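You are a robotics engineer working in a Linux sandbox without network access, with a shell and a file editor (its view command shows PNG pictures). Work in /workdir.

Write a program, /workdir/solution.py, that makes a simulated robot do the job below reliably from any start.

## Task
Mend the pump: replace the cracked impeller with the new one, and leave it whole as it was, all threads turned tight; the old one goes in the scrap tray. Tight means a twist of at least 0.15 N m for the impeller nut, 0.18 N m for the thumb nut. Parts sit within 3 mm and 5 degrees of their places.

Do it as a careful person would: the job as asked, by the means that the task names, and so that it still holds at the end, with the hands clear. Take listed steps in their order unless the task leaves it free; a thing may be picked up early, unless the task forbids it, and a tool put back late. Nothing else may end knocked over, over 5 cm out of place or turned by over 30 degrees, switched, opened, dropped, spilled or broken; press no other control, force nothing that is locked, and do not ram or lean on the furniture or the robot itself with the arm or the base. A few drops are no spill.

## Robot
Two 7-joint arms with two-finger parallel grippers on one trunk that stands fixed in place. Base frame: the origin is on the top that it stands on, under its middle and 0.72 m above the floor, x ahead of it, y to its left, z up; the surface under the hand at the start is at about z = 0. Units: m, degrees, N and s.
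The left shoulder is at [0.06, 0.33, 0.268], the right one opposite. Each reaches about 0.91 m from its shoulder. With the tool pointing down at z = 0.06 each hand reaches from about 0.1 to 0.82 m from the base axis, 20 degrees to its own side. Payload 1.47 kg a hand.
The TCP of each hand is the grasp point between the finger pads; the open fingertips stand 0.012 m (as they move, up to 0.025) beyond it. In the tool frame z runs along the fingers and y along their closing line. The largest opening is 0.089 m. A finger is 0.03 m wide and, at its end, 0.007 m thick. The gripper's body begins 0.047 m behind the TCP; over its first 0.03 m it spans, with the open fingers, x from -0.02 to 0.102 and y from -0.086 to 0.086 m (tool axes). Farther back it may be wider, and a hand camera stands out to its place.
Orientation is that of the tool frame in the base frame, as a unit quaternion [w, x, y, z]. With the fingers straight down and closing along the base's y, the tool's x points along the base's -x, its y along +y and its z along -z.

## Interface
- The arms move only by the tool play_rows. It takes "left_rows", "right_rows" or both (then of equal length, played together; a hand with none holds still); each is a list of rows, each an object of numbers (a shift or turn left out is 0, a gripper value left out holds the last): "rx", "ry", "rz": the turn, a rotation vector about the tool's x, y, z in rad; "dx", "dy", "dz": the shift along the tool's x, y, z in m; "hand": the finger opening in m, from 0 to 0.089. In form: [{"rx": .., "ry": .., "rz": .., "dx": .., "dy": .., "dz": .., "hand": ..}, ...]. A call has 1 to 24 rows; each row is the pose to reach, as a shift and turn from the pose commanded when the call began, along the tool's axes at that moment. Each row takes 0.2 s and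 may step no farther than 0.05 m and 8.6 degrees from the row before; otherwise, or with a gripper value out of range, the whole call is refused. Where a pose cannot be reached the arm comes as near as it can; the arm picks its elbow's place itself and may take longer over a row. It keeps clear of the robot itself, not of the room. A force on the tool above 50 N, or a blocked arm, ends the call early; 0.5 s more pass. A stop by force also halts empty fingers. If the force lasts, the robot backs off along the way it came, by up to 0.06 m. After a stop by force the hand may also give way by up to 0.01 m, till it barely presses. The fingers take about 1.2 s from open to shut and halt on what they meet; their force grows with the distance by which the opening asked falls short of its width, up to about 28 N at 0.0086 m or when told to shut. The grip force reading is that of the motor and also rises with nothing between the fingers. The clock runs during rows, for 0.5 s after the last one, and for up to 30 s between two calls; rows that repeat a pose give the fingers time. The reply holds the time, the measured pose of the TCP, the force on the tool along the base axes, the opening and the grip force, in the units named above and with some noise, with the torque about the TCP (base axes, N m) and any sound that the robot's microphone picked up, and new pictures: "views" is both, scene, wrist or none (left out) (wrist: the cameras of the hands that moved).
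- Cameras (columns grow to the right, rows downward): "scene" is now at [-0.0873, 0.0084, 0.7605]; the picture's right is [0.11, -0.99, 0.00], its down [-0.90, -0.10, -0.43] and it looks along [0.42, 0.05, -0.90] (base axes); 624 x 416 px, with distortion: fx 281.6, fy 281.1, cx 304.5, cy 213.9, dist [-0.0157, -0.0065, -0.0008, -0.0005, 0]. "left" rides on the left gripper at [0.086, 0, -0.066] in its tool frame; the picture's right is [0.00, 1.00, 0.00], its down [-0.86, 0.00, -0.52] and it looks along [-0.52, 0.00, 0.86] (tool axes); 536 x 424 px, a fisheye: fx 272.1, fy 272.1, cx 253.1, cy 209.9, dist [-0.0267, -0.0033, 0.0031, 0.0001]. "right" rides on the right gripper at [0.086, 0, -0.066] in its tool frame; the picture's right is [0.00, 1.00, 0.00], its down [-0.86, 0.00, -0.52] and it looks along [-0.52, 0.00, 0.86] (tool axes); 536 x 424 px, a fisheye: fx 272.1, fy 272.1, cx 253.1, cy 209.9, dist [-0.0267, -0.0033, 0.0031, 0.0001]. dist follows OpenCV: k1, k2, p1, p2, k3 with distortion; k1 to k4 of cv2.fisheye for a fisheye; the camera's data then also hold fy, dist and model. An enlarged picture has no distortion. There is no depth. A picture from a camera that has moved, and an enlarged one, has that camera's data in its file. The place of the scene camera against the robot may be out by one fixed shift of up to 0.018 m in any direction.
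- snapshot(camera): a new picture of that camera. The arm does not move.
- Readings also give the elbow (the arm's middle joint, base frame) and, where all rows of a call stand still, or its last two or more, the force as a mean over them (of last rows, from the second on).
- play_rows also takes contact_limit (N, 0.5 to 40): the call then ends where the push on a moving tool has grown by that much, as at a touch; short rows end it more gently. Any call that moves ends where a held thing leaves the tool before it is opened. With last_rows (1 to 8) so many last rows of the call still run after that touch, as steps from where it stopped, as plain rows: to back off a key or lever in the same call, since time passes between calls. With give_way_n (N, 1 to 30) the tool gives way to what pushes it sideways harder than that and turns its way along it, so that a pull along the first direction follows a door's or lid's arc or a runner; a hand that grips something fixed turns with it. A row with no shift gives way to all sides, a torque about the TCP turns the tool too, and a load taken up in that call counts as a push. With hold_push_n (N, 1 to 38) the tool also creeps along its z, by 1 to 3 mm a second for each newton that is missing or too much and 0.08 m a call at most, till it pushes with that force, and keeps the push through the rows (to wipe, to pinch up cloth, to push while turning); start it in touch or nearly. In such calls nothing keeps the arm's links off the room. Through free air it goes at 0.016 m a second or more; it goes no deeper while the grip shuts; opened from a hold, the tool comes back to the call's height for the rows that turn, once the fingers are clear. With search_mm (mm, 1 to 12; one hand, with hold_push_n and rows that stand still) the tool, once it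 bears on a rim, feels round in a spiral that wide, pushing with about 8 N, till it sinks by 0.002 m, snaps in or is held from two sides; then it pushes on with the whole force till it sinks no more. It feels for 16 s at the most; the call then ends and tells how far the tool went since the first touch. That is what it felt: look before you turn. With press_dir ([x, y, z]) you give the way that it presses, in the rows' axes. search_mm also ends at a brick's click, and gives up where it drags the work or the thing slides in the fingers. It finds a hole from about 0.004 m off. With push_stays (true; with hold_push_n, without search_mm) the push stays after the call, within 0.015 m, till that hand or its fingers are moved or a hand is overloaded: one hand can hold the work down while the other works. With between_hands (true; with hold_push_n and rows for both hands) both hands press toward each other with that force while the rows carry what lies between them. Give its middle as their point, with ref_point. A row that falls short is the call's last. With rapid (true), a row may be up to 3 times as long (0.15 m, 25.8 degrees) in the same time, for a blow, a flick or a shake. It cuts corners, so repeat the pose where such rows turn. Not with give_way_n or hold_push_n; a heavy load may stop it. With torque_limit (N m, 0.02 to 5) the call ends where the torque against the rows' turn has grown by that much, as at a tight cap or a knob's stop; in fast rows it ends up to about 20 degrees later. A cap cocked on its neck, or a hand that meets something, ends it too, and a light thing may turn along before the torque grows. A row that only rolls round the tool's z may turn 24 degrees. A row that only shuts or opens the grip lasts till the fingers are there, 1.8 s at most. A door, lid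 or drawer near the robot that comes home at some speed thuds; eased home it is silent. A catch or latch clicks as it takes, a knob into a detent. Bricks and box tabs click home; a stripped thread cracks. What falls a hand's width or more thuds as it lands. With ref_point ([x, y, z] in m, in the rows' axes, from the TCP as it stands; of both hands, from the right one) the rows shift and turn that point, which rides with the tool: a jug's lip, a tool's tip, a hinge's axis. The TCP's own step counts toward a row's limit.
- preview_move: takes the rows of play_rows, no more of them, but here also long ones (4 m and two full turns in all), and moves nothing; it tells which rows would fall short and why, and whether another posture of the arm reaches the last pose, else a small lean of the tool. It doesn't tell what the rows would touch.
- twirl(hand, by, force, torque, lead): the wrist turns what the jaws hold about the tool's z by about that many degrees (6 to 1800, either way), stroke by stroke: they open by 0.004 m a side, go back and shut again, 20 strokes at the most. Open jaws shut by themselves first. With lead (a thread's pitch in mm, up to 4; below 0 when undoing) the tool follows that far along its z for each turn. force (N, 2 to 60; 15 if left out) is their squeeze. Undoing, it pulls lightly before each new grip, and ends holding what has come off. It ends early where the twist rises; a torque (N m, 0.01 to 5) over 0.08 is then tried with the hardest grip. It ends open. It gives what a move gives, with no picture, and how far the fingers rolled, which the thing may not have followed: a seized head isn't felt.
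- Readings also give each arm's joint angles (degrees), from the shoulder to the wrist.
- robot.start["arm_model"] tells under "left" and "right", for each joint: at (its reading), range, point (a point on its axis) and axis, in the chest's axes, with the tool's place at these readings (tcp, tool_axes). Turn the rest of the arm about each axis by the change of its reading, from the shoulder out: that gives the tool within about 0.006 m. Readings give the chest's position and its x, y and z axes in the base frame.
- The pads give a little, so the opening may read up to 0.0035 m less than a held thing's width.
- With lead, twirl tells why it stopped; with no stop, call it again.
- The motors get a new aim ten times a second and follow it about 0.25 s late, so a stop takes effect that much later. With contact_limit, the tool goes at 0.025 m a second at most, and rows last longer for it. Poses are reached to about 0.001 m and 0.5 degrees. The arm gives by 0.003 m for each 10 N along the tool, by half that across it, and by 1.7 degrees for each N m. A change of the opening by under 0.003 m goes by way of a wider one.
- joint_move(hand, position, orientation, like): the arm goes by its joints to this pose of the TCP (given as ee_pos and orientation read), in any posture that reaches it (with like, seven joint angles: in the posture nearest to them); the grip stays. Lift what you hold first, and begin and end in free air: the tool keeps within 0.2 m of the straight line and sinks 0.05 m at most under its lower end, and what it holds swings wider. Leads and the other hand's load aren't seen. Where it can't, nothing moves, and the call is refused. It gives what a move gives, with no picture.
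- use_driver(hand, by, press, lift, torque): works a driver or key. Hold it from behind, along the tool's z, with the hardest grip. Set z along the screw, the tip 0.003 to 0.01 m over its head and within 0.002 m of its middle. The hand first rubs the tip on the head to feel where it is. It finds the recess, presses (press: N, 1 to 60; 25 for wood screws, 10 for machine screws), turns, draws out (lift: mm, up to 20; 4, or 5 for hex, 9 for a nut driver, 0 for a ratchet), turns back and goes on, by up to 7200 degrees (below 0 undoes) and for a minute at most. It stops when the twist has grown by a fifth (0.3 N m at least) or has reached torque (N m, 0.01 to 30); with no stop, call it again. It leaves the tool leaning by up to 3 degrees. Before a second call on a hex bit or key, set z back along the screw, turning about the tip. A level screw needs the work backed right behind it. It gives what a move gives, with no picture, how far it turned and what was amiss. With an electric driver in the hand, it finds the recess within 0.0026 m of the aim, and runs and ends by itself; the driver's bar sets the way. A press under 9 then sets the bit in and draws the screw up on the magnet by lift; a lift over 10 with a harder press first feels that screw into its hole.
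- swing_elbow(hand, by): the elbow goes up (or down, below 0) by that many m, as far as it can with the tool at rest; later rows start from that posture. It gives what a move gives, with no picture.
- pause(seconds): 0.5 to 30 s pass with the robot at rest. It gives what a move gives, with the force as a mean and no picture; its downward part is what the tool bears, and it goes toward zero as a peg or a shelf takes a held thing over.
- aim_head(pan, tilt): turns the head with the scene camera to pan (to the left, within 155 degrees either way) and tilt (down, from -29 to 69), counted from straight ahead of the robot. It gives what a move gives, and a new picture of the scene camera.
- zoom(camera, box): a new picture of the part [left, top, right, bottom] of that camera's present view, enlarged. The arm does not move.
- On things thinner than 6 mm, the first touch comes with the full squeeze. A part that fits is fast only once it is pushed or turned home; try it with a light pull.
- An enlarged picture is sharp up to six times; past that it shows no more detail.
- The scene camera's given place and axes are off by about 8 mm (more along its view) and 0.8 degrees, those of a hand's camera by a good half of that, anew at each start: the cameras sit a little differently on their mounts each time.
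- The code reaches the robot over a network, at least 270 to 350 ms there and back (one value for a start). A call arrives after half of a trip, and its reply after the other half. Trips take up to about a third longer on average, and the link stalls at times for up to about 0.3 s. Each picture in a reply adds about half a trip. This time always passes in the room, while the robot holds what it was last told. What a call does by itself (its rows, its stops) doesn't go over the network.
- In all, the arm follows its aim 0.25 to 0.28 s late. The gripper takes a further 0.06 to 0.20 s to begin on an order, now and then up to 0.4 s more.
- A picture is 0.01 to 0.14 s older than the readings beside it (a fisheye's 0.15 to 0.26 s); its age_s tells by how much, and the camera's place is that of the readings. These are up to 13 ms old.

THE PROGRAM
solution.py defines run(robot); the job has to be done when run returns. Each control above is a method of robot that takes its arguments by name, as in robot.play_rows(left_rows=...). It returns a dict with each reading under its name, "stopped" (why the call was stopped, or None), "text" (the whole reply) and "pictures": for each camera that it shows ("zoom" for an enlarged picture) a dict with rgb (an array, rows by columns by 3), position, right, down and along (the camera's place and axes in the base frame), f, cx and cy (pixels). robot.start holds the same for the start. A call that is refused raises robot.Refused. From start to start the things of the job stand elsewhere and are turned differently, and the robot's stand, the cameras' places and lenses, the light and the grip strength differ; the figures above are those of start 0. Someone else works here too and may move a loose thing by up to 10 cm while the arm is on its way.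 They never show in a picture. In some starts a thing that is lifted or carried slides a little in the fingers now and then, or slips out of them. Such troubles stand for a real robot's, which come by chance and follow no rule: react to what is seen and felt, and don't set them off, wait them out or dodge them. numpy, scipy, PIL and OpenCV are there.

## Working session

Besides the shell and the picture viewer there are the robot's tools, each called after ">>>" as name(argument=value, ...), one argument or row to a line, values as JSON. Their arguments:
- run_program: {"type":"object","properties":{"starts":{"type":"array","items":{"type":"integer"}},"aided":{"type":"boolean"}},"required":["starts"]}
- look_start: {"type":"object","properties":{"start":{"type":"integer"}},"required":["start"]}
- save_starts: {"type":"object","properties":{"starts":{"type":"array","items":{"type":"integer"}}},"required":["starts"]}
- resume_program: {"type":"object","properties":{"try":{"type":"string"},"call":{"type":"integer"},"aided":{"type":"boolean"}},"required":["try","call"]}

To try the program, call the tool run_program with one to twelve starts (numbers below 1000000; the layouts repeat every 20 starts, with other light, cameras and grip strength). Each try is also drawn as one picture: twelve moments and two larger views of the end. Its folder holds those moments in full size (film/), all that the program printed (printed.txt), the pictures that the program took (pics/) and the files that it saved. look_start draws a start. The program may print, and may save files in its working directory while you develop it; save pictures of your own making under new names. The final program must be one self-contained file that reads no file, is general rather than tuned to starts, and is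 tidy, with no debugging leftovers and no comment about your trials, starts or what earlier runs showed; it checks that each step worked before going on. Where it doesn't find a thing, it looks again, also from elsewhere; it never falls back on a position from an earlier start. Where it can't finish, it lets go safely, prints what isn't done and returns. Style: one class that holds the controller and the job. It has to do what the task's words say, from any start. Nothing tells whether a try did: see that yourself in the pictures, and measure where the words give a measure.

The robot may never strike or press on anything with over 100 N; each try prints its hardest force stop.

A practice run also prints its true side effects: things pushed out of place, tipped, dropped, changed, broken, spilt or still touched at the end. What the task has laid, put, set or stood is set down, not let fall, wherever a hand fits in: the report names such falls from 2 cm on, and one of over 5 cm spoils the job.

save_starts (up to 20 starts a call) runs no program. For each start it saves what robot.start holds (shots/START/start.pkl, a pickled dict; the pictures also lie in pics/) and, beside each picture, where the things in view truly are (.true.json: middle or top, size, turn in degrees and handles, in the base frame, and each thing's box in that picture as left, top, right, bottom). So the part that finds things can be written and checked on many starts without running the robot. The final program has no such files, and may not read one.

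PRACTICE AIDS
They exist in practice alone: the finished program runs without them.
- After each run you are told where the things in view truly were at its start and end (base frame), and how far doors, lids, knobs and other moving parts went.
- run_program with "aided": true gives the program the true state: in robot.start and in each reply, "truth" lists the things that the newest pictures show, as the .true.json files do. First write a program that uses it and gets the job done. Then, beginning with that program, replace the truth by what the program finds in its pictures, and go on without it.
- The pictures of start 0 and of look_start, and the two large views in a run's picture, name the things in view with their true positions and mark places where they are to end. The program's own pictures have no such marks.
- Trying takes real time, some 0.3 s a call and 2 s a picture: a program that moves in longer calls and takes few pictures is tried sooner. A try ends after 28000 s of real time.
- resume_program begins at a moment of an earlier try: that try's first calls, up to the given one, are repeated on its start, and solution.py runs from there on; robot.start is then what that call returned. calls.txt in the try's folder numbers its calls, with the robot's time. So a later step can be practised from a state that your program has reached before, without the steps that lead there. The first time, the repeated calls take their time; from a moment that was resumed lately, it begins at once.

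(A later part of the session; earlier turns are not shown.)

```bash
cd /workdir && cat src/c_colour.py src/_dev.py; cat build.sh
```

```text
def tones(view):
    """Log brightness, red against green, and blue against green, for each pixel."""
    red, green, blue = cv2.split(np.log(cv2.GaussianBlur(view["rgb"].astype(np.float32), (0, 0), 0.8) + 4))
    return cv2.merge([(red + green + blue) / 3, red - green, blue - green])


def coloured(tone, colour):
    """Which pixels have the colour; their tones are counted from those of the bench."""
    light, red, blue = np.moveaxis(tone, -1, 0)
    if colour == "bench":
        return (np.abs(blue - red) < 0.065) & (np.abs(blue + red) < 0.05) & (light > -0.9) & (light < 0.35)
    if colour == "white":
        return (np.abs(red - 0.03) < 0.11) & (np.abs(blue + 0.04) < 0.12)
    if colour == "blue":
        return (red < -0.2) & (blue > 0.22)
    if colour == "brass":
        return (blue < np.where(light > 0.3, -0.25, -0.48)) & (red > -0.12) & (red < 0.42)
    if colour == "red":
        return (red > 0.55) & (blue > -0.45)
    if colour == "tan":
        return (np.abs(red - 0.22) < 0.13) & (np.abs(blue + 0.38) < 0.18)
    return (red > 0.5) & (blue < -0.5)


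def disc(radius):
    return cv2.getStructuringElement(cv2.MORPH_ELLIPSE, (2 * radius + 1,) * 2)


def over_surround(values, span):
    """By how much each pixel's value exceeds the usual one round it, for values within span of zero."""
    steps = np.clip(128 + 128 * values / span, 0, 255).astype(np.uint8)
    return values - (cv2.medianBlur(steps, 131) - 127.5) * span / 128


def patches(view, colour, z, width):
    """Patches of the colour that suit a thing of that width at height z, with the share of bench round each."""
    tone = view["tone"]
    core = coloured(tone, colour)
    masks = [core]
    if colour == "white":
        # Only its lit faces are brighter than the bench; the others are merely a little warmer.
        warmth = over_surround(cv2.GaussianBlur(tone[..., 1] - tone[..., 2], (0, 0), 1), 0.25)
        shaded = core & (warmth > 0.045) & (tone[..., 0] > -0.6)
        core = core & (over_surround(tone[..., 0], 1.5) > 0.17) & (tone[..., 0] > -0.08)
        masks = [core | shaded, core]
    bench = coloured(tone, "bench")
    found = []
    for mask in masks:
        mask = cv2.morphologyEx(mask.astype(np.uint8), cv2.MORPH_CLOSE, disc(2))
        for contour in cv2.findContours(mask, cv2.RETR_EXTERNAL, cv2.CHAIN_APPROX_NONE)[0]:
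            rim = cv2.convexHull(on_plane(view, contour, z)[..., :2].astype(np.float32))
            place = np.array([*centroid(rim), z])
            if (0.4 < cv2.contourArea(rim) / (np.pi / 4 * width**2) < 2.6
                    and all(np.linalg.norm(place - other.place) > width / 3 for other in found)):
                patch = cv2.drawContours(np.zeros_like(mask), [contour], 0, 1, -1)
                surround = cv2.dilate(patch, disc(9)) > cv2.dilate(patch, disc(4))
                if core[patch > 0].mean() > 0.25:
                    found.append(SimpleNamespace(view=view, contour=contour[:, 0], pixel=centroid(contour),
                                                 place=place, on_bench=bench[surround].mean()))
    return found


def three_bladed(patch):
    """Whether the brightness rises and falls three times round a point near the patch's middle."""
    angles = np.arange(0, 360, 10)
    steps = np.arange(-0.012, 0.013, 0.003)
    ring = np.column_stack([(0.026 * unit(angles)).T + patch.place[:2], np.full(len(angles), 0.01)])
    light = sample(patch.view["tone"], project(patch.view, [ring + [x, y, 0] for x in steps for y in steps]))[..., 0]
    swing = np.abs((light * np.exp(3j * np.radians(angles))).mean(1))
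    return bool(np.any((2 * swing**2 > 0.5 * light.var(1)) & (swing > 0.07)))


def pump_in(view):
    """The places of the two thumb nuts with the guard between them, or None."""
    nuts = [patch.place[:2] for patch in patches(view, "brass", 0.155, 0.029)]
    guards = [patch.place[:2] for patch in patches(view, "blue", 0.13, 0.11)]
    pairs = [(abs(np.linalg.norm(a - b) - 0.126) + np.linalg.norm((a + b) / 2 - guard) / 2, a, b)
             for i, a in enumerate(nuts) for b in nuts[:i] for guard in guards]
    miss, a, b = min(pairs, key=lambda pair: pair[0], default=(1, None, None))
    return np.array([a, b]) if miss < 0.02 else None


# ---- DEV ----
import sys, pickle, time, traceback
np.set_printoptions(precision=1, suppress=True, linewidth=200)
FITS = []; CAP = 1900
_fit = fit_outline
def fit_outline(view, shape, guess, *a, **k):
    pose, share = _fit(view, shape, guess, *a, **k)
    v = {x: y for x, y in view.items() if x != 'rgb'}; v['jpg'] = cv2.imencode('.jpg', view['rgb'], [1, 97])[1]
    FITS.append((v, shape, np.array(guess), a, k, pose, share))
    print('   FIT', len(FITS) - 1, shape, 'at', pose[:3] * 1000, 'd', (pose[:3] - guess[:3]) * 1000, pose[3:], 'q %.2f' % share)
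    return pose, share
_solid = fit_solid
LIES = []
def fit_solid(seen, shape, floors):
    foot, axes, q = _solid(seen, shape, floors)
    LIES.append((shape, [(dict({x: y for x, y in p.view.items() if x not in ('rgb', 'tone')}, jpg=cv2.imencode('.jpg', p.view['rgb'], [1, 97])[1]), p.contour) for p in seen], foot, axes, q, Dev.truth.copy()))
    print('   LIE', len(LIES) - 1, shape, len(seen), 'foot', foot * 1000, 'lean %.0f head %.0f q %.2f' % (np.degrees(np.arccos(axes[2, 2].clip(-1, 1))), heading_of(axes[:, 2]), q), [(t['centre'], t.get('tilt')) for n, t in Dev.truth.items() if n.split()[-1] == shape.split()[-1]])
    return foot, axes, q
class Dev(PumpRepair):
    truth = {}
    n = 0
    def command(self, name, **k):
        try: r = super().command(name, **k)
        except RuntimeError as e: print('   REFUSED', name, k, e); raise
        self.n += 1
        if self.reading['time_s'] > CAP: raise ValueError('time cap')
        if r.get('truth'): Dev.truth = {'%d %s' % (i, t['name']): t for i, t in enumerate(r['truth'])}
        rows = [v for a, v in k.items() if a.endswith('_rows')]
        kk = {a: v for a, v in k.items() if not a.endswith('_rows') and a not in ('orientation', 'like', 'box', 'hand', 'position', 'camera', 'seconds')}
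        if rows: kk['rows'] = '%d g%s %s' % (len(rows[0]), rows[0][0].get('hand'), np.array([rows[0][-1].get(x, 0) * s for x, s in (('dx', 1000), ('dy', 1000), ('dz', 1000), ('rz', -57.3), ('ry', 57.3))])[:5 if rows[0][-1].get('ry') else 4])
        extra = [l for l in r['text'].split('\n') if not l.startswith(('time_s', 'left_', 'right_', 'chest', 'head pan')) and 'joints allow' not in l and 'picture' not in l]
        h = self.hand; R = self.reading
        st = '' if not h or name in ('zoom', 'snapshot', 'preview_move') else '%s %s yaw %.0f F %s Tz %s gap %.1f' % (h[0], self.tcp * 1000, heading_of(self.tool_axes()[:, 0]), R[h + '_ft_force'], R[h + '_ft_torque'][2], self.gap * 1000)
        if name == "joint_move" or (self.tilt or rows and rows[0][-1].get("ry")) and st: st += " q %s" % np.array(R[k.get("hand", h) + "_joint angles"]).astype(int)
        print('[%d] %.0f' % (self.n, R['time_s']), '<'.join(f.name for f in traceback.extract_stack()[-2:-5:-1]), kk or '', st, r['stopped'] or '', [x for x in extra if x != r['stopped']] or '')
        if name == 'zoom' and self.held: print('   TRUE in hand', [(t['name'], (t['centre'] - self.tcp) * 1000, t.get('tilt')) for t in r.get('truth', []) if np.linalg.norm(t.get('centre', 9) - self.tcp) < .06])
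        return r
    def attempt(self, label, step, args):
        state = {k: v for k, v in self.__dict__.items() if k not in ('robot', 'views', 'room', 'reading')}
        pickle.dump(state, open('state_%03d.pkl' % self.n, 'wb'))
        print('STEP', label, 'call', self.n)
        ok = super().attempt(label, step, args)
        if self.levels is not None and 'take off the cr' in label or 'find the new' in label or not ok:
            h = sum((r == 0) * 1. for r in self.room) if self.room is not None else self.bare * 1.
            cv2.imwrite('map_%03d.png' % self.n, cv2.applyColorMap((h / h.max() * 255).astype(np.uint8)[::-1, ::-1], 2))
        return ok
def run(robot):
    out = sys.stdout; sys.stdout = open('log.txt', 'w', buffering=1); t = time.process_time()
    try: Dev(robot).run()
    except Exception: print(traceback.format_exc())
    finally:
        pickle.dump(FITS, open('fits.pkl', 'wb')); pickle.dump(LIES, open('lies.pkl', 'wb')); print('cwd', __import__('os').getcwd(), file=open('cwd.txt', 'w')); sys.stdout = out
        L = open('log.txt').read().split('\n'); print('\n'.join([L[-2][:60] or L[-3]]), 'troubles', sum(l.startswith('Trouble') for l in L))
cd /workdir; { cat src/_head.py; for f in a_geom b_outline c_colour d_class; do echo; echo; cat src/$f.py; done; [ "$1" = final ] || cat src/_dev.py; } > solution.py; python3 -c "import solution" && python3 -m pyflakes solution.py 2>/dev/null; wc -l solution.py
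```

```bash
cd /workdir && sed -n 1,480p src/d_class.py
```

```text
def link_angles(reach, z):
    """Leans of upper arm and forearm from the upright that put the tool, pointing down, there."""
    wrist = np.array([z + WRIST_ABOVE - SHOULDER_Z, reach - WRIST_BEHIND])
    span = np.linalg.norm(wrist)
    cosines = (span**2 + LINKS**2 - LINKS[::-1]**2) / (2 * span * LINKS)
    return heading_of(wrist) + np.degrees(np.arccos(np.clip(cosines, -1, 1))) * [-1, 1]


def tool_frame(yaw, tilt=0):
    """Tool axes with the fingers down and the camera's side toward the heading yaw, then tilted so that it rises."""
    return turned([0, 0, yaw]) * [1, -1, -1] @ turned([0, tilt, 0])


def largest(mask):
    """The largest connected part of a mask."""
    labels = cv2.connectedComponents(mask)[1]
    return mask * (labels == 1 + np.bincount(labels.ravel(), minlength=2)[1:].argmax())


def depth_inside(mask):
    """How far each cell of the map is from the nearest one outside the mask."""
    return cv2.distanceTransform(mask.astype(np.uint8), cv2.DIST_L2, 5) * CELL


def cells(x, y):
    """Indices of the map's cells at those places."""
    return tuple(np.clip(np.rint((value - origin) / CELL).astype(int), 0, size - 1)
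                 for value, origin, size in zip((x, y), GRID[0, 0], GRID.shape))


def unseen_heights(unseen, seen, pump):
    """How tall the unseen cells of the bench may be. A long straight front beside the pump is the leaning leaflet."""
    labels = cv2.connectedComponents(cv2.morphologyEx(unseen, cv2.MORPH_OPEN, disc(3)))[1]
    wide = cv2.morphologyEx(unseen, cv2.MORPH_OPEN, disc(10)) * labels
    tall = cv2.dilate(np.isin(labels, wide[wide > 0]).astype(np.uint8), disc(4)) * unseen
    heights = np.where(tall, TALL, LOW)
    places, across = GRID[..., :2], unit(pump[3] + 90)
    nearer = places - 0.01 * np.sign((places - pump[:2]) @ across)[..., None] * across
    front = places[tall * seen[cells(*np.moveaxis(nearer, -1, 0))] > 0]
    headings = pump[3] + np.r_[60:121, 240:301]
    depths = (front - pump[:2]) @ unit(headings)
    lines = np.abs(depths.T - np.arange(0.04, 0.5, CELL)[:, None, None]) < 0.008
    line = np.unravel_index(lines.sum(-1).argmax(), lines.shape[:2])
    if lines[line].sum() > 90:
        local = (places - front[lines[line]].mean(0)) @ unit(headings[line[1]] + np.array([0, 90]))
        leaflet = (tall > 0) & (local[..., 0] > -0.02) & (np.abs(local[..., 1]) < 0.3)
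        heights[leaflet] = (0.025 * np.ceil(local[leaflet, 0] / 0.012) + 0.055).clip(0.055, TALL)
    return heights


def new_part(name, shape, colour, seat_z, **more):
    return SimpleNamespace(name=name, shape=shape, colour=colour, seat=np.array([0, 0, seat_z, 0.0]), pose=None,
                           where="pump", askew=False, **SHAPES[shape], **more)


class PumpRepair:
    """Takes the pump apart, swaps its impeller and builds it up again.

    A step that does not work raises RuntimeError, or LookupError where the arm has no way to go. Each part's
    `where` (pump, loose, hand, bench, unsure or lost) lets the step be taken up again from the state that it left.
    """

    def __init__(self, robot):
        self.robot = robot
        self.reading = dict(robot.start)
        self.hand = self.worker = self.helper = None
        self.raised = set()
        self.aim, self.yaw, self.tilt = np.zeros(3), 0.0, 0.0
        self.mounts = {}
        self.views, self.bad_spots = [], []
        self.bare = np.zeros(GRID.shape[:2], bool)
        self.heights = self.levels = self.room = self.elbow_room = None
        self.thumb_nuts = [new_part(f"{side} thumb nut", "thumb nut", "brass", 0.14, pitch=0.00125, twist=0.26)
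                           for side in ("near", "far")]
        self.guard = new_part("guard", "guard", "blue", PUMP_TOP)
        self.cap_nut = new_part("impeller nut", "cap nut", "red", 0.11, pitch=0.001, twist=0.22)
        self.old = new_part("cracked impeller", "impeller", "tan", 0.08)
        self.new = new_part("new impeller", "impeller", "white", 0.08)
        self.tray = new_part("scrap tray", "tray", "orange", 0)
        self.new.where = self.tray.where = "lost"
        self.things = [*self.thumb_nuts, self.guard, self.cap_nut, self.old, self.new, self.tray]

    # The job

    def run(self):
        steps = [("find the pump", self.survey, ()), ("measure the pump", self.calibrate, ()),
                 ("find the new impeller", self.visit, (self.new,))]
        steps += [(f"take off the {part.name}", self.remove, (part,))
                  for part in (*self.thumb_nuts, self.guard, self.cap_nut)]
        steps += [("see how the shaft is turned", self.sight_shaft, ()),
                  ("put the cracked impeller in the scrap tray", self.scrap, ())]
        steps += [(f"fit the {part.name}", self.install, (part,))
                  for part in (self.new, self.cap_nut, self.guard, *self.thumb_nuts)]
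        while steps and self.attempt(*steps[0]):
            steps.pop(0)
        if not self.attempt("bring the hands clear", self.stand_clear, ()):
            steps.append(("bring the hands clear",))
        print("Not done: " + "; ".join(step[0] for step in steps) if steps else "The pump is mended.")

    def attempt(self, label, step, arguments):
        for _ in range(TRIES):
            try:
                self.back_off()
                step(*arguments)
                print(f"Done: {label}")
                return True
            except (RuntimeError, LookupError) as trouble:
                print(f"Trouble in '{label}': {trouble}")
        return False

    def remove(self, part):
        if part.where == "pump":
            self.over_seat(part, self.worker)
            self.seen_in_place(part, 0.004, 10)
        if part.where in ("pump", "loose"):
            self.take_off(part, self.worker)
        if part.where == "hand":
            self.lay_down()
        else:
            self.visit(part)

    def sight_shaft(self):
        """The shaft's six flats leave the blades two ways to point; the new ones are to point as the old ones do."""
        self.over_seat(self.old, self.worker)
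        turn = self.seen_in_place(self.old, 0.004, 60)[3] - self.old.seat[3]
        self.new.seat[3] = self.old.pose[3] = self.old.seat[3] + 60 * np.rint(turn / 60)

    def install(self, part):
        self.pick_up(part, self.worker)
        if hasattr(part, "pitch"):
            self.screw_on(part)
        else:
            self.slide_on(part)
        self.back_off()
        self.seen_in_place(part, 0.002, 4.5)
        part.where, part.pose = "pump", part.seat.copy()

    def scrap(self):
        if self.held:
            self.lay_down()
        self.visit(self.tray)
        self.pick_up(self.old, self.hand)
        self.visit(self.tray)
        self.set_down(self.tray.pose[:2], TRAY_FLOOR)
        self.lift(0.05)
        pose = self.tray_pose()
        if pose is None or np.linalg.norm(pose[:2] - self.old.pose[:2]) > 0.03:
            raise RuntimeError("the cracked impeller is not seen in the tray")

    def stand_clear(self):
        if self.held:
            self.lay_down()
        self.raise_arms()

    # Readings

    @property
    def held(self):
        return next((part for part in self.things if part.where == "hand"), None)

    @property
    def tcp(self):
        return np.array(self.reading[self.hand + "_ee_pos"])

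    @property
    def gap(self):
        return self.reading[self.hand + "_finger_gap"]

    @property
    def force(self):
        return np.array(self.reading[self.hand + "_ft_force"])

    @property
    def base(self):
        return BASES[self.hand]

    def tool_axes(self):
        return Rotation.from_quat(np.roll(self.reading[self.hand + "_orientation"], -1)).as_matrix()

    def command(self, name, **arguments):
        try:
            reply = getattr(self.robot, name)(**arguments)
        except self.robot.Refused as refusal:
            raise LookupError(f"{name} was refused: {refusal}") from refusal
        self.reading.update(reply)
        return reply

    def note_stop(self):
        """After a move that ended early, take the measured pose for the commanded one."""
        x, y, _ = self.tool_axes().T
        self.aim, self.yaw = self.tcp, self.wrist_yaw(self.tcp, heading_of(y) + 90)
        if self.tilt:
            self.tilt = np.degrees(np.arcsin(x[2]))

    def check_hold(self, stopped):
        part = self.held
        if part and "left the tool" in (stopped or ""):
            self.feel()
        if part and self.gap < 0.008:
            part.where, part.pose = "lost", np.array([*self.tcp[:2], 0, 0])
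            raise RuntimeError(f"the {part.name} is no longer between the fingers")

    def feel(self):
        """The mean force on the hand at rest."""
        self.command("pause", seconds=0.5)
        return self.force

    # Small moves

    def move(self, shift=(0, 0, 0), turn=0, tilt=0, grip=None, pace=0.02, turn_pace=22, about=None, **limits):
        """Set the fingers, then shift the tool (base axes) and tilt it or turn it, about itself or about a place.

        Tells whether a limit ended the move.
        """
        rows = [] if grip is None else [{"hand": grip}]
        lever = np.zeros(3) if about is None else np.array([*(about - self.tcp[:2]), 0])
        count = int(np.ceil(max(np.linalg.norm(shift) / pace, abs(turn) / turn_pace, abs(tilt) / 6)))
        way = np.zeros(3)
        for share in np.linspace(0, 1, count + 1)[1:]:
            way = share * np.asarray(shift) + lever - turned([0, 0, share * turn]) @ lever
            row = [*(way @ tool_frame(self.yaw, self.tilt)), *(share * np.radians([tilt, -turn]))]
            rows.append(dict(zip(("dx", "dy", "dz", "ry", "rz"), map(float, row))))
        if not rows:
            return False
        reply = self.command("play_rows", **{self.hand + "_rows": rows}, **limits)
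        self.aim, self.yaw, self.tilt = self.aim + way, self.yaw + turn, self.tilt + tilt
        stopped = reply["stopped"] or ("the arm fell short of its aim" if "out of reach" in reply["text"] else None)
        if stopped and "contact_limit" in limits and "measured" not in stopped:
            self.aim[2] = self.tcp[2]
        elif stopped:
            self.note_stop()
        self.check_hold(stopped)
        if stopped and (not limits or not reply["stopped"] or "blocked" in stopped):
            raise RuntimeError(stopped)
        return bool(stopped)

    def lift(self, rise, **options):
        return self.move((0, 0, rise), **options)

    def lower(self, z, limit=5, pace=0.005):
        """Go down to z or to a touch; tells whether something was touched."""
        return self.lift(z - self.aim[2], pace=max(pace, abs(z - self.aim[2]) / 22), contact_limit=limit)

    def centre(self, place):
        """Bring the TCP over the place by its readings."""
        for _ in range(3):
            miss = place - self.tcp[:2]
            if np.linalg.norm(miss) < 0.0008:
                break
            self.move([*(0.6 * miss), 0])

    def back_off(self, least=0):
        """Let go of what is still on the pump, rise clear of whatever is under the hand, and point the tool down."""
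        if self.hand is None or self.hand in self.raised:
            return
        self.map_obstacles()
        z = max(self.aim[2] + least, 0.16 if self.tilt else 0)
        z = self.free_height([*self.aim[:2], z - 0.012, self.yaw], 0) + 0.012
        self.lift(round(z - self.aim[2], 4), grip=OPEN if not self.held and self.gap < 0.037 else None, pace=0.018)
        self.move(tilt=-self.tilt)

    # Long moves

    def wrist_yaw(self, place, yaw=None, period=360):
        """The like of yaw that is nearest to the middle of the wrist's range at that place."""
        outward = heading_of(place[:2] - self.base)
        return outward if yaw is None else outward + wrap(yaw - outward, period)

    def joint_move(self, hand, position, axes, joints):
        mirror = -np.sign(BASES[hand][1])
        reply = self.command("joint_move", hand=hand, position=np.asarray(position).tolist(),
                             orientation=np.roll(Rotation.from_matrix(axes).as_quat(), 1).tolist(),
                             like=(joints * np.array([mirror, 1, mirror, 1, mirror, 1, mirror])).tolist())
        return reply["stopped"]

    def swing_to(self, pose):
        outward = self.wrist_yaw(pose)
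        upper, fore = link_angles(np.linalg.norm(pose[:2] - self.base), pose[2]) - LINK_BENDS
        stopped = self.joint_move(self.hand, pose[:3], tool_frame(pose[3]),
                                  [outward, upper, 0, fore - upper, 0, 180 - fore, outward - pose[3]])
        self.raised.discard(self.hand)
        self.aim, self.yaw = np.array(pose[:3]), pose[3]
        if stopped:
            self.note_stop()
        self.check_hold(stopped)
        if stopped:
            raise RuntimeError(stopped)

    def ready_pose(self):
        inward = -50 * np.sign(self.base[1])
        return np.array([*(self.base + 0.38 * unit(inward)), 0.42, inward])

    def raise_arms(self):
        """Stand both arms upright, out of each other's way and of the head's view."""
        if self.hand and self.hand not in self.raised:
            self.travel(self.ready_pose())
        for hand in sorted(set(BASES) - self.raised, key=lambda h: abs(self.reading[h + "_ee_pos"][1])):
            inward = -50 * np.sign(BASES[hand][1])
            stopped = self.joint_move(hand, [*(BASES[hand] + 0.28 * unit(inward)), 0.985],
                                      tool_frame(inward, 90), [inward, 0, 0, 10, 0, 80, 0])
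            if stopped:
                raise RuntimeError(stopped)
            self.raised.add(hand)

    def use(self, hand):
        """Work with this arm from now on, with the other one raised."""
        if hand != self.hand:
            self.raise_arms()
            self.hand = hand
        if hand in self.raised:
            self.swing_to(self.ready_pose())

    def between(self, start, goal, shares):
        """Poses (x, y, z, yaw) at those shares of the way that the joints take from one pose to another."""
        ends = [[self.wrist_yaw(pose), *link_angles(np.linalg.norm(pose[:2] - self.base), pose[2]), pose[3]]
                for pose in (start, goal)]
        way = ends[0] + np.outer(shares, np.subtract(ends[1], ends[0]))
        up, out = unit(way[:, 1:3]) @ LINKS
        places = self.base + ((out + WRIST_BEHIND) * unit(way[:, 0])).T
        return np.column_stack([places, up + SHOULDER_Z - WRIST_ABOVE, way[:, 3]])

    def travel(self, goal):
        """Go to a pose (x, y, z, yaw) by the lowest route that keeps clear of everything."""
        self.use(self.hand)
        self.map_obstacles()
        start, goal = np.array([*self.aim, self.yaw]), np.array(goal, float)
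        routes = [[start, goal]]
        for height, shares, yaw in itertools.product(np.arange(min(start[2], goal[2]) + 0.01, 0.48, 0.02),
                                                     ((0.35, 0.65), (0, 0.65), (0.35, 1), (0, 1), (0, 0.5, 1)),
                                                     (None, start[3], goal[3])):
            stops = self.between(start, goal, shares)
            # A middle stop leads round the mast.
            stops[1:-1, 0] += 0.09
            stops[:, 2] = np.maximum(stops[:, 2], height)
            outward = np.array([self.wrist_yaw(stop) for stop in stops])
            stops[:, 3] = np.clip(stops[:, 3] if yaw is None else yaw, outward - WRIST_LIMIT, outward + WRIST_LIMIT)
            routes.append([start, *stops, goal])

        def room(route):
            legs = [self.between(a, b, np.linspace(0, 1, 20)) for a, b in zip(route, route[1:])]
            return self.clearance(np.concatenate(legs)).min()

        rooms = np.minimum([room(route) for route in routes], 0.02)
        if rooms.max() < min(0, *self.clearance([start, goal])) - 0.003:
            raise LookupError("no clear way there is known")
        for stop in routes[np.argmax(rooms > rooms.max() - 0.004)][1:]:
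            if np.abs(stop - [*self.aim, self.yaw]).max() > 1e-4:
                self.swing_to(stop)

    def travel_over(self, pose):
        """Go to the pose, or as little above it as there is room for; tells whether that was possible."""
        self.map_obstacles()
        reach = np.clip(np.linalg.norm(pose[:2] - self.base), *REACH)
        goal = np.array([*(self.base + reach * unit(self.wrist_yaw(pose))), *pose[2:]])
        goal[2] = self.free_height(goal, 0.008)
        if self.clearance(goal)[0] < 0.003:
            return False
        try:
            self.travel(goal)
        except LookupError:
            return False
        return True

    # The room for the hand

    def map_obstacles(self, target=None):
        """For each level of height, work out how far each cell is from anything taller.

        A target is left out; and since the hand feels its way down to it, the pump is then drawn tightly.
        """
        heights = np.zeros(GRID.shape[:2])
        known = np.zeros_like(self.bare)

        def add(middle, heading, half, radius, top, explains=0.0, wall=1):
            local = np.abs((GRID[..., :2] - middle) @ turned([0, 0, heading])[:2, :2])
            distance = np.linalg.norm(np.maximum(local - half, 0), axis=-1) - radius
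            inside = (distance <= 0) & (distance > -wall)
            heights[inside] = np.maximum(heights[inside], top)
            known[distance <= explains] = True

        for base in BASES.values():
            add(base, 0, 0, 0.07, 0.19, 0.08)
        add((0, 0), 0, 0, 0.05, 0.06, 0.03)
        add((-0.015, 0), 0, (0.08, 0.015), 0.008, 0.11, 0.03)
        if self.guard.pose is not None:
            pump = self.guard.seat[:2], self.guard.seat[3]
            add(*pump, (0.08, 0.06), 0.002, PUMP_TOP, 0.045)
            add(*pump, (0.09, 0), 0.012, 0.015)
            add(*pump, (0, 0.07), 0.012, 0.015)
            if target is None:
                add(*pump, (STUD_OFFSET, 0), 0.016, 0.16)
                add(*pump, 0, 0.046, 0.16)
            for nut in self.thumb_nuts:
                add(nut.seat[:2], 0, 0, 0.009, 0.156)
        for thing in self.things:
            if thing.where in AT_REST and thing.pose is not None:
                hidden = thing.radius + (0.03 if thing is self.tray else 0.015)
                self.bare[np.linalg.norm(GRID[..., :2] - thing.pose[:2], axis=-1) < hidden] = True
                top = 0 if thing is target else thing.pose[2] + thing.height
                if thing is self.guard:
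                    add(thing.pose[:2], 0, 0, 0.013, top)
                    top -= 0.019
                    add(thing.pose[:2], thing.pose[3], (STUD_OFFSET, 0), 0.016, top)
                add(thing.pose[:2], 0, 0, thing.radius, top, *((0.04, 0.025) if thing is self.tray else ()))
        known = largest(cv2.morphologyEx((known | self.bare).astype(np.uint8), cv2.MORPH_OPEN, disc(2)))
        corners = cv2.boxPoints(cv2.minAreaRect(cv2.findNonZero(known * self.bare)))
        bench = cv2.fillConvexPoly(np.zeros_like(known), np.rint(corners).astype(np.int32), 1)
        known = cv2.morphologyEx(known, cv2.MORPH_CLOSE, disc(2))
        unseen = known < bench
        heights[unseen] = unseen_heights(unseen.astype(np.uint8), known, self.guard.seat)[unseen]
        heights[cv2.erode(bench, disc(4)) == 0] = WALL
        self.heights, self.levels = heights, np.unique(heights)
        self.room = np.array([depth_inside(heights <= level) for level in self.levels])
        self.elbow_room = depth_inside((heights < WALL) | NO_WALL)

    def clearance(self, poses, tilt=0, hand=None):
        """The sideways room left round the hand, its arm and its load at each pose (x, y, z, yaw)."""
        poses = np.atleast_2d(poses)
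        up, back = unit(tilt)
        if tilt > 0:
            discs = HAND_DISCS + [(-way * back, y, z + way * up, radius) for way, y, z, radius in TILTED_DISCS]
        else:
            discs = [(x * up - z * back, y, z * up + x * back, radius) for x, y, z, radius in HAND_DISCS]
        if self.held:
            discs.append((0, 0, -self.held.depth, 1.4 * self.held.extent if self.held.askew else self.held.radius))
        if self.held is self.guard:
            discs += [(*(side * STUD_OFFSET * unit(self.guard.turn)), -0.035, 0.018) for side in (1, -1)]
        discs = np.array(discs)
        places, yaws = poses[:, :1] + 1j * poses[:, 1:2], np.exp(1j * np.radians(poses[:, 3:]))
        wrists, base = places - WRIST_ABOVE * back * yaws, complex(*BASES[hand or self.hand])
        outward = np.exp(1j * np.angle(wrists - base))
        spots = np.hstack([places + yaws * (discs[:, :2] @ [1, 1j]), wrists + outward * (ARM_DISCS[:, :2] @ [1, 1j])])
        discs = np.vstack([discs, ARM_DISCS - [0, 0, 0.21 * (1 - up), 0]])
        level = np.maximum(np.searchsorted(self.levels, poses[:, 2:3] + discs[:, 2] - 0.006) - 1, 0)
        rooms = self.room[(level, *cells(spots.real, spots.imag))] - discs[:, 3]
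        # The arm keeps clear of the head's mast by itself.
        from_mast = np.abs(spots - spots.real.clip(-0.08, 0)) - 0.02 - discs[:, 3]
        # A folded arm's elbow stands out behind its base, or behind the hand if that is tilted.
        reach = np.abs(wrists - base)
        elbows = base - (0.26 * yaws * (reach < 0.31) if tilt > 0 else outward * np.maximum(0.41 - reach, 0))
        from_walls = self.elbow_room[cells(elbows.real, elbows.imag)] - 0.085
        return np.hstack([rooms, from_mast[:, :-len(ARM_DISCS)], from_walls]).min(1)

    def free_height(self, pose, room):
        """The lowest height from the pose's upward at which the hand has that room, or else the most."""
        poses = pose + np.outer(np.arange(0, 0.25, 0.005), [0, 0, 1, 0])
        return poses[np.argmax(np.minimum(self.clearance(poses), room)), 2]

    def roomiest_yaw(self, place, z, yaws=None):
        """The yaw, of those given or of all, that leaves the hand most room at the place, and that room."""
        outward = self.wrist_yaw(place)
        turns = np.arange(-WRIST_RANGE, WRIST_RANGE + 1, 10) if yaws is None else wrap(np.subtract(yaws, outward))
        rooms = self.clearance([[*place[:2], z, outward + turn] for turn in turns]) - (np.abs(turns) > WRIST_LIMIT + 1)
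        best = np.argmax(np.minimum(rooms, 0.04) - 5e-5 * np.abs(turns))
        return outward + turns[best], rooms[best]

    def turn_range(self, z):
        """The lowest and the highest yaw to which the hand can turn at the height z under its present place."""
        ends = []
        for way in (-1, 1):
            turns = way * np.arange(10, WRIST_RANGE + 11 - way * (self.yaw - self.wrist_yaw(self.aim)), 10)
            rows = [{"dz": float(self.aim[2] - z), "rz": float(-np.radians(turn))} for turn in (0, *turns)]
            short = re.search(r"fall short: row (\d+)",
                              self.command("preview_move", **{self.hand + "_rows": rows[:24]})["text"])
            free = self.clearance([[*self.aim, self.yaw + turn] for turn in turns]) > 0.01
            count = min(int(short.group(1)) - 2 if short else 23, np.argmin([*free, False]))
            ends.append(self.yaw + way * 10 * max(count - 1, 0))
        if ends[1] - ends[0] < 60:
            raise RuntimeError("there is no room to turn the hand")
        return ends

    # Pictures

    def view_of(self, picture, camera):
        """A picture with its camera's place, corrected for how the camera really sits on its mount."""
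        mount = self.mounts.get(camera, np.zeros(6))
        axes = np.column_stack([picture["right"], picture["down"], picture["along"]])
        return {"fy": picture["f"], **picture, "camera": camera, "axes": axes @ turned(mount[3:]),
                "position": picture["position"] + axes @ mount[:3] / 1000}
```

```bash
cd /workdir && sed -n 480,800p src/d_class.py
```

```text
    def wide_view(self, reply, camera):
        """A whole picture, with its tones counted from the bench's and with the arms that may block it."""
        view = self.view_of(reply["pictures"][camera], camera)
        tone = tones(view)
        near = (np.abs(GRID[..., :2] - [0.2, 0]) < [0.2, 0.24]).all(-1)
        bench = sample(tone, project(view, GRID[self.bare if self.bare.any() else near][::7]))
        bench = bench[bench[:, 0] > 3.8]
        view["tone"] = tone - (np.median(bench, 0) if len(bench) > 40 else np.float32([4.8, 0, 0]))
        view["arms"] = [([*base, z], 0.085) for base in BASES.values() for z in (0, 0.06, 0.12)]
        view["arms"] += [(ball, 0.13) for hand, base in BASES.items()
                         for ball in np.linspace([*base, SHOULDER_Z], self.reading[hand + "_elbow"], 4)]
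        return view

    @staticmethod
    def unblocked(view, points):
        rays = points - view["position"]
        rays = rays / np.linalg.norm(rays, axis=-1, keepdims=True)
        balls = np.array([ball for ball, _ in view["arms"]]) - view["position"]
        radii = np.array([radius for _, radius in view["arms"]])
        return (rays @ balls.T < np.sqrt(np.maximum((balls**2).sum(1) - radii**2, 0))).all(-1)

    def note_bench(self, view):
        """Mark the cells where the picture shows the bare bench; rim and leaflet stay as the head has seen them."""
        mask = coloured(cv2.GaussianBlur(view["tone"], (0, 0), 1), "bench").astype(np.uint8)
        seen = sample(cv2.morphologyEx(mask, cv2.MORPH_OPEN, disc(2)), project(view, GRID)) > 0
        if view["camera"] != "scene":
            steep = np.linalg.norm(GRID - view["position"], axis=-1) < 1.8 * view["position"][2]
            seen &= steep & ((self.heights < 0.06) | (self.heights == TALL))
        self.bare |= seen & self.unblocked(view, GRID)
        return view

    def head_views(self):
        self.raise_arms()
        for pan in (-50, 50, 0):
            yield self.wide_view(self.command("aim_head", pan=pan, tilt=62), "scene")

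    def hand_view(self):
        return self.note_bench(self.wide_view(self.command("snapshot", camera=self.hand), self.hand))

    def views_from_above(self, place):
        hand = self.hand
        for turn in (-120, 0, 120):
            self.use(hand)
            if self.travel_over([*place, 0.42, self.wrist_yaw(place) + turn]):
                yield self.hand_view()

    def close_picture(self, middle, radius):
        """An enlarged picture from the hand's camera of what lies round a point."""
        axes = self.tool_axes()
        right, down, along = CAMERA_AXES @ axes.T
        lens = self.robot.start["pictures"][self.hand]
        view = self.view_of({**lens, "position": self.tcp + axes @ CAMERA_PLACE,
                             "right": right, "down": down, "along": along}, self.hand)
        corners = project(view, middle + radius * np.vstack([view["axes"].T, -view["axes"].T]))
        size = np.array(lens["rgb"].shape[1::-1])
        half = np.clip(np.ptp(corners, axis=0).max() / 2, 30, size[1] / 2)
        centre = np.clip((corners.max(0) + corners.min(0)) / 2, half, size - half)
        box = np.rint([*(centre - half), *(centre + half)]).astype(int).tolist()
        return self.command("zoom", camera=self.hand, box=box)["pictures"]["zoom"]

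    def trace(self, part, guess, reach, sweep=0):
        """Look closely for an upright part. Gives the picture, the pixel of its top and its fitted pose, or None."""
        top = np.array([0, 0, part.face])
        picture = self.close_picture(guess[:3] + 0.8 * top, part.extent + reach + 0.004)
        view = self.view_of(picture, self.hand)
        pose, share = fit_outline(view, part.shape, guess, reach, sweep)
        rise, lean = (0.003, 7) if self.hand in self.mounts else (0.025, 12)
        if share < part.match or abs(pose[2] - guess[2]) > rise or np.hypot(*pose[4:]) > lean:
            return None
        pose[:2] = placed(pose, np.array([0, 0, part.height / 2]))[:2]
        return picture, project(view, pose[:3] + top), pose

    def locate(self, part, guess, reach, sweep=0):
        """The pose (x, y, z, turn) of a part that stands upright at the guess's height, or None."""
        traced = self.trace(part, guess, reach, sweep)
        if traced is None:
            return None
        picture, pixel, pose = traced
        place = on_plane(self.view_of(picture, self.hand), pixel, guess[2] + part.face)
        return np.array([*place[:2], guess[2], pose[3]])

    def seen_in_place(self, part, shift, turn):
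        """The part's pose, if the hand's camera shows it within that shift and turn of its place on the pump."""
        pose = self.locate(part, part.seat, 0.006, max(turn, 15))
        if (pose is None or np.linalg.norm(pose[:2] - part.seat[:2]) > shift
                or abs(wrap(pose[3] - part.seat[3], part.period)) > turn):
            raise RuntimeError(f"the {part.name} is not seen in its place on the pump")
        return pose

    # Finding things

    def set_pump(self, studs):
        """Work out where each part belongs from the places of the near and the far stud."""
        for part in self.things[:-1]:
            part.seat[[0, 1, 3]] = *studs.mean(0), heading_of(studs[1] - studs[0])
        for nut, stud in zip(self.thumb_nuts, studs):
            nut.seat[:2] = stud
        for part in self.things:
            if part.where == "pump":
                part.pose = part.seat.copy()

    def survey(self):
        self.views = [self.note_bench(view) for view in self.head_views()]
        sights = [studs for studs in map(pump_in, self.views) if studs is not None]
        for hand in BASES:
            if not sights:
                self.use(hand)
                sights = [studs for studs in map(pump_in, self.views_from_above(self.ready_pose()[:2]))
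                          if studs is not None]
        if not sights:
            raise RuntimeError("no pump is seen")
        studs = sights[-1]
        self.helper, self.worker = sorted(BASES, key=lambda hand: np.linalg.norm(studs.mean(0) - BASES[hand]))
        self.set_pump(studs[np.argsort(np.linalg.norm(studs - BASES[self.worker], axis=1))])

    def calibrate(self):
        """From views of the thumb nuts from all sides, find the studs and how the hand's camera really sits."""
        self.use(self.worker)
        middle, line = self.guard.seat[:2].copy(), self.wrist_yaw(self.guard.seat, self.guard.seat[3], 180)
        studs = np.array([nut.seat[:2] for nut in self.thumb_nuts])
        sights = []
        for shift, z, turn in ((0, 0.32, 0), (0, 0.22, 90), (0.03, 0.21, 45), (-0.03, 0.21, -45), (0, 0.22, -90)):
            place = studs.mean(0) + shift * unit(line)
            self.map_obstacles()
            yaw, room = self.roomiest_yaw(place, z, line + turn + np.array([0, 15, 30]) * np.sign(turn))
            if room < 0.01:
                continue
            self.travel([*place, z, yaw])
            for k, nut in enumerate(self.thumb_nuts):
                reach = 0.016 if any(sight[0] == k for sight in sights) else 0.04
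                traced = self.trace(nut, np.array([*studs[k], *nut.seat[2:]]), reach)
                if traced:
                    sights.append((k, *traced[:2]))
                    studs[k] = on_plane(self.view_of(traced[0], self.hand), traced[1], STUD_NUT_TOP)[:2]

        def misses(unknown):
            self.mounts[self.hand] = unknown[:6]
            return np.concatenate([on_plane(self.view_of(picture, self.hand), pixel, STUD_NUT_TOP)[:2] * 1000
                                   - unknown[6:].reshape(2, 2)[k] for k, picture, pixel in sights])

        if len(sights) < 6:
            raise RuntimeError("the thumb nuts are not seen clearly")
        unknown = least_squares(lambda u: np.r_[2 * np.arcsinh(misses(u) / 0.3), u[:3] / 5, u[3:6] / 0.5],
                                np.r_[np.zeros(6), studs.ravel() * 1000]).x
        studs = unknown[6:].reshape(2, 2) / 1000
        if (np.percentile(np.abs(misses(unknown)), 80) > 0.6
                or abs(np.linalg.norm(studs[1] - studs[0]) - 2 * STUD_OFFSET) > 0.0015):
            del self.mounts[self.hand]
            raise RuntimeError("the views of the thumb nuts disagree")
        self.set_pump(studs)
        self.bare[:] = False
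        for view in self.views:
            view["position"] = view["position"] + [*(studs.mean(0) - middle), 0]
            self.note_bench(view)
        self.views = [*self.views_from_above(studs.mean(0)), *self.views]
        self.map_obstacles()
        for thing in (self.new, self.tray):
            seen = [patch for view in self.views for patch in self.candidates(view, thing)
                    if thing is self.tray or three_bladed(patch)]
            if seen:
                thing.where, thing.pose = "bench", np.array([*seen[0].place[:2], 0, 0])

    def candidates(self, view, thing):
        """Patches of the picture that may be the thing, on the bench or on the pump; the likeliest come first."""
        found = [patch for patch in patches(view, thing.colour, 0.6 * thing.height, thing.patch)
                 if patch.on_bench > 0.35]
        if thing is not self.tray:
            found = [patch for patch in found if self.heights[cells(*patch.place[:2])] < 0.2]
        if thing is not self.tray and thing.pose is not None:
            found += [patch for z, holder in ((0.11, self.guard.seat), (0.02, self.tray.pose)) if holder is not None
                      for patch in patches(view, thing.colour, z, thing.patch)
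                      if np.linalg.norm(patch.place[:2] - holder[:2]) < 0.12]
        # The thumb nuts and the cracked impeller are much of one colour.
        alike = self.thumb_nuts + [self.old] * (self.old.where != "pump")
        twins = [other for other in alike if thing in alike and other is not thing and other.where in AT_REST]
        found = [patch for patch in found if self.unblocked(view, patch.place) and all(
            np.linalg.norm(on_plane(view, patch.pixel, twin.pose[2] + 0.012)[:2] - twin.pose[:2]) > twin.extent
            for twin in twins)]
        return sorted(found, key=lambda patch: (
            thing is self.new and not three_bladed(patch),
            -patch.on_bench if thing.pose is None else np.linalg.norm(patch.place[:2] - thing.pose[:2])))

    def search_views(self):
        """Ever more pictures to look for a thing in: from where the hand is, from the head, then from all over."""
        if self.hand not in self.raised:
            hand, place = self.hand, self.aim[:2]
            yield self.hand_view()
            self.use(hand)
            yield from self.views_from_above(place)
        if not self.held:
            yield from list(self.head_views())[::-1]
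            for hand, heading in itertools.product((self.worker, self.helper), (50, 80, 10, -40)):
                self.use(hand)
                yield from self.views_from_above(self.base + 0.36 * unit(-heading * np.sign(self.base[1])))

    def hands_for(self, place, first, slack=0.0):
        """Work with each arm in turn that reaches the place, with empty fingers out of its camera's way."""
        for hand in [self.hand] if self.held else sorted(BASES, key=lambda other: other != first):
            if REACH[0] - slack < np.linalg.norm(place[:2] - BASES[hand]) < REACH[1]:
                self.use(hand)
                if not self.held and self.gap < WIDE - 0.005:
                    self.move(grip=WIDE)
                yield hand

    def tray_pose(self):
        seen = patches(self.hand_view(), "orange", 0.025, self.tray.patch)
        return np.array([*seen[0].place[:2], 0, 0]) if seen else None

    def hover(self, thing, hand):
        """Bring a hand, this one if it can, over the thing so that it could go down to it."""
        for _ in self.hands_for(thing.pose, hand):
            round_about = self.wrist_yaw(thing.pose) + np.arange(-WRIST_RANGE, WRIST_RANGE + 1, 10)
            square = thing.pose[3] + np.arange(0, 360, thing.grips) if thing.grips else None
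            for yaws in (square, round_about, *np.array_split(round_about, 5)):
                self.map_obstacles(thing)
                yaw, room = self.roomiest_yaw(thing.pose, thing.depth, yaws)
                if room > 0.015 * (yaws is square) and self.travel_over([*thing.pose[:2], thing.depth + 0.06, yaw]):
                    return True
        return False

    def approach(self, thing, hand):
        """Stop over a thing and take its pose closely. Tells whether it stands upright about where it was thought to."""
        for _ in range(3):
            if thing.where != "bench" or not self.hover(thing, hand):
                break
            pose = self.tray_pose() if thing is self.tray else self.locate(thing, thing.pose, 0.025, thing.period // 2)
            if pose is None:
                break
            change, thing.pose = pose - thing.pose, pose
            if np.linalg.norm(change[:2]) < 0.012 and abs(wrap(change[3], thing.grips or 1)) < 12:
                return True
        if thing.where == "bench":
            thing.where = "unsure"
        return False

    def inspect(self, thing, place):
        """From views on all sides of the place, find how a thing lies: its foot's middle and its axes, or None."""
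        for _ in self.hands_for(place, self.worker, slack=0.05):
            looks, seen = 0, []
            for turn in (-140, -70, 0, 70, 140)[::1 if self.yaw < self.wrist_yaw(place) else -1]:
                yaw = self.wrist_yaw(place) + turn
                if not self.travel_over([*(place[:2] + 0.025 * unit(yaw)), place[2] + 0.07 + thing.extent, yaw]):
                    continue
                looks, view = looks + 1, self.hand_view()
                misses = [(np.linalg.norm(on_plane(view, patch.pixel, place[2]) - place), patch)
                          for patch in self.candidates(view, thing)]
                miss, patch = min(misses, key=lambda pair: pair[0], default=(1, None))
                seen += [patch] * int(miss < 0.08)
                if len(seen) > 1:
                    place = meeting_point([patch.view for patch in seen], [patch.pixel for patch in seen])
                    if not -0.02 < place[2] < 0.22:
                        return None
            if len(seen) > 1:
                foot, axes, score = fit_solid(seen, thing.shape, [self.floor_at(place), PUMP_TOP, thing.seat[2]])
                return (foot, axes) if score > 0.62 else None
            if looks > 2:
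                break
        return None

    def floor_at(self, place):
        in_tray = self.tray.where == "bench" and np.linalg.norm(place[:2] - self.tray.pose[:2]) < 0.05
        return TRAY_FLOOR * in_tray

    def find(self, thing):
        """Search for a thing that is not where it was: its foot's middle and its axes."""
        tried = []
        for patch in (patch for view in self.search_views() for patch in self.candidates(view, thing)):
            if all(np.linalg.norm(patch.place - place) > 0.025 for place in tried):
                tried.append(patch.place)
                lie = self.inspect(thing, patch.place)
                if lie:
                    return lie
        raise RuntimeError(f"the {thing.name} is not found")

    def visit(self, thing, hand=None):
        """Find a thing wherever it is by now, have it stand upright on the bench, and stop over it."""
        for _ in range(5):
            if self.approach(thing, hand or self.worker):
                return
            foot, axes = self.find(thing)
            thing.pose = np.array([*foot[:2], self.floor_at(foot), heading_of(axes[:, 0])])
            thing.where = "bench" if thing is self.tray or (axes[2, 2] > 0.9 and foot[2] < 0.015) else "unsure"
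            if self.approach(thing, hand or self.worker):
                return
            if thing is not self.tray:
                self.rescue(thing, foot, axes)
        raise RuntimeError(f"the {thing.name} does not stand where a hand can get at it")

    # Handling parts

    def grasp(self, part, tcp=None, opening=None):
        """Go down round the part from above and shut the fingers on it, by default where it is held upright."""
        part.askew = tcp is not None
        tcp = tcp if part.askew else part.pose[:3] + [0, 0, part.depth]
        opening = opening or part.width + (0.016 if self.hand in self.mounts else 0.026)
        turn = 0 if part.askew or not part.grips else wrap(part.pose[3] - self.yaw, part.grips)
        self.move([*(tcp[:2] - self.aim[:2]), 0], turn * (abs(turn) < 12), grip=opening, turn_pace=8)
        if self.lower(tcp[2]) and self.tcp[2] > tcp[2] + (0.006 if part.askew else 0.002):
            raise RuntimeError(f"the fingers met something on their way to the {part.name}")
        self.centre(tcp[:2])
        self.move(grip=0)
        if self.gap < 0.008 or (not part.askew and abs(self.gap - part.width) > 0.004):
            raise RuntimeError(f"the fingers did not close on the {part.name}")

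    def take(self, part):
        """Note that the part is in the hand, and lift it clear."""
        part.where, part.turn = "hand", part.pose[3] - self.yaw
        self.back_off(least=0.02)

    def draw_out(self, part):
        """Pull the gripped part up by feel, giving way wherever it binds."""
        top = self.aim[2] + 0.03
        for _ in range(4):
            if not self.lift(top - self.aim[2], pace=0.005, contact_limit=14):
                return
            self.give_way(self.feel())
        raise RuntimeError(f"the {part.name} does not come off")

    def pick_up(self, part, hand):
        """Get the part into this hand; where only the other hand gets at it, that one passes it by way of the bench."""
```

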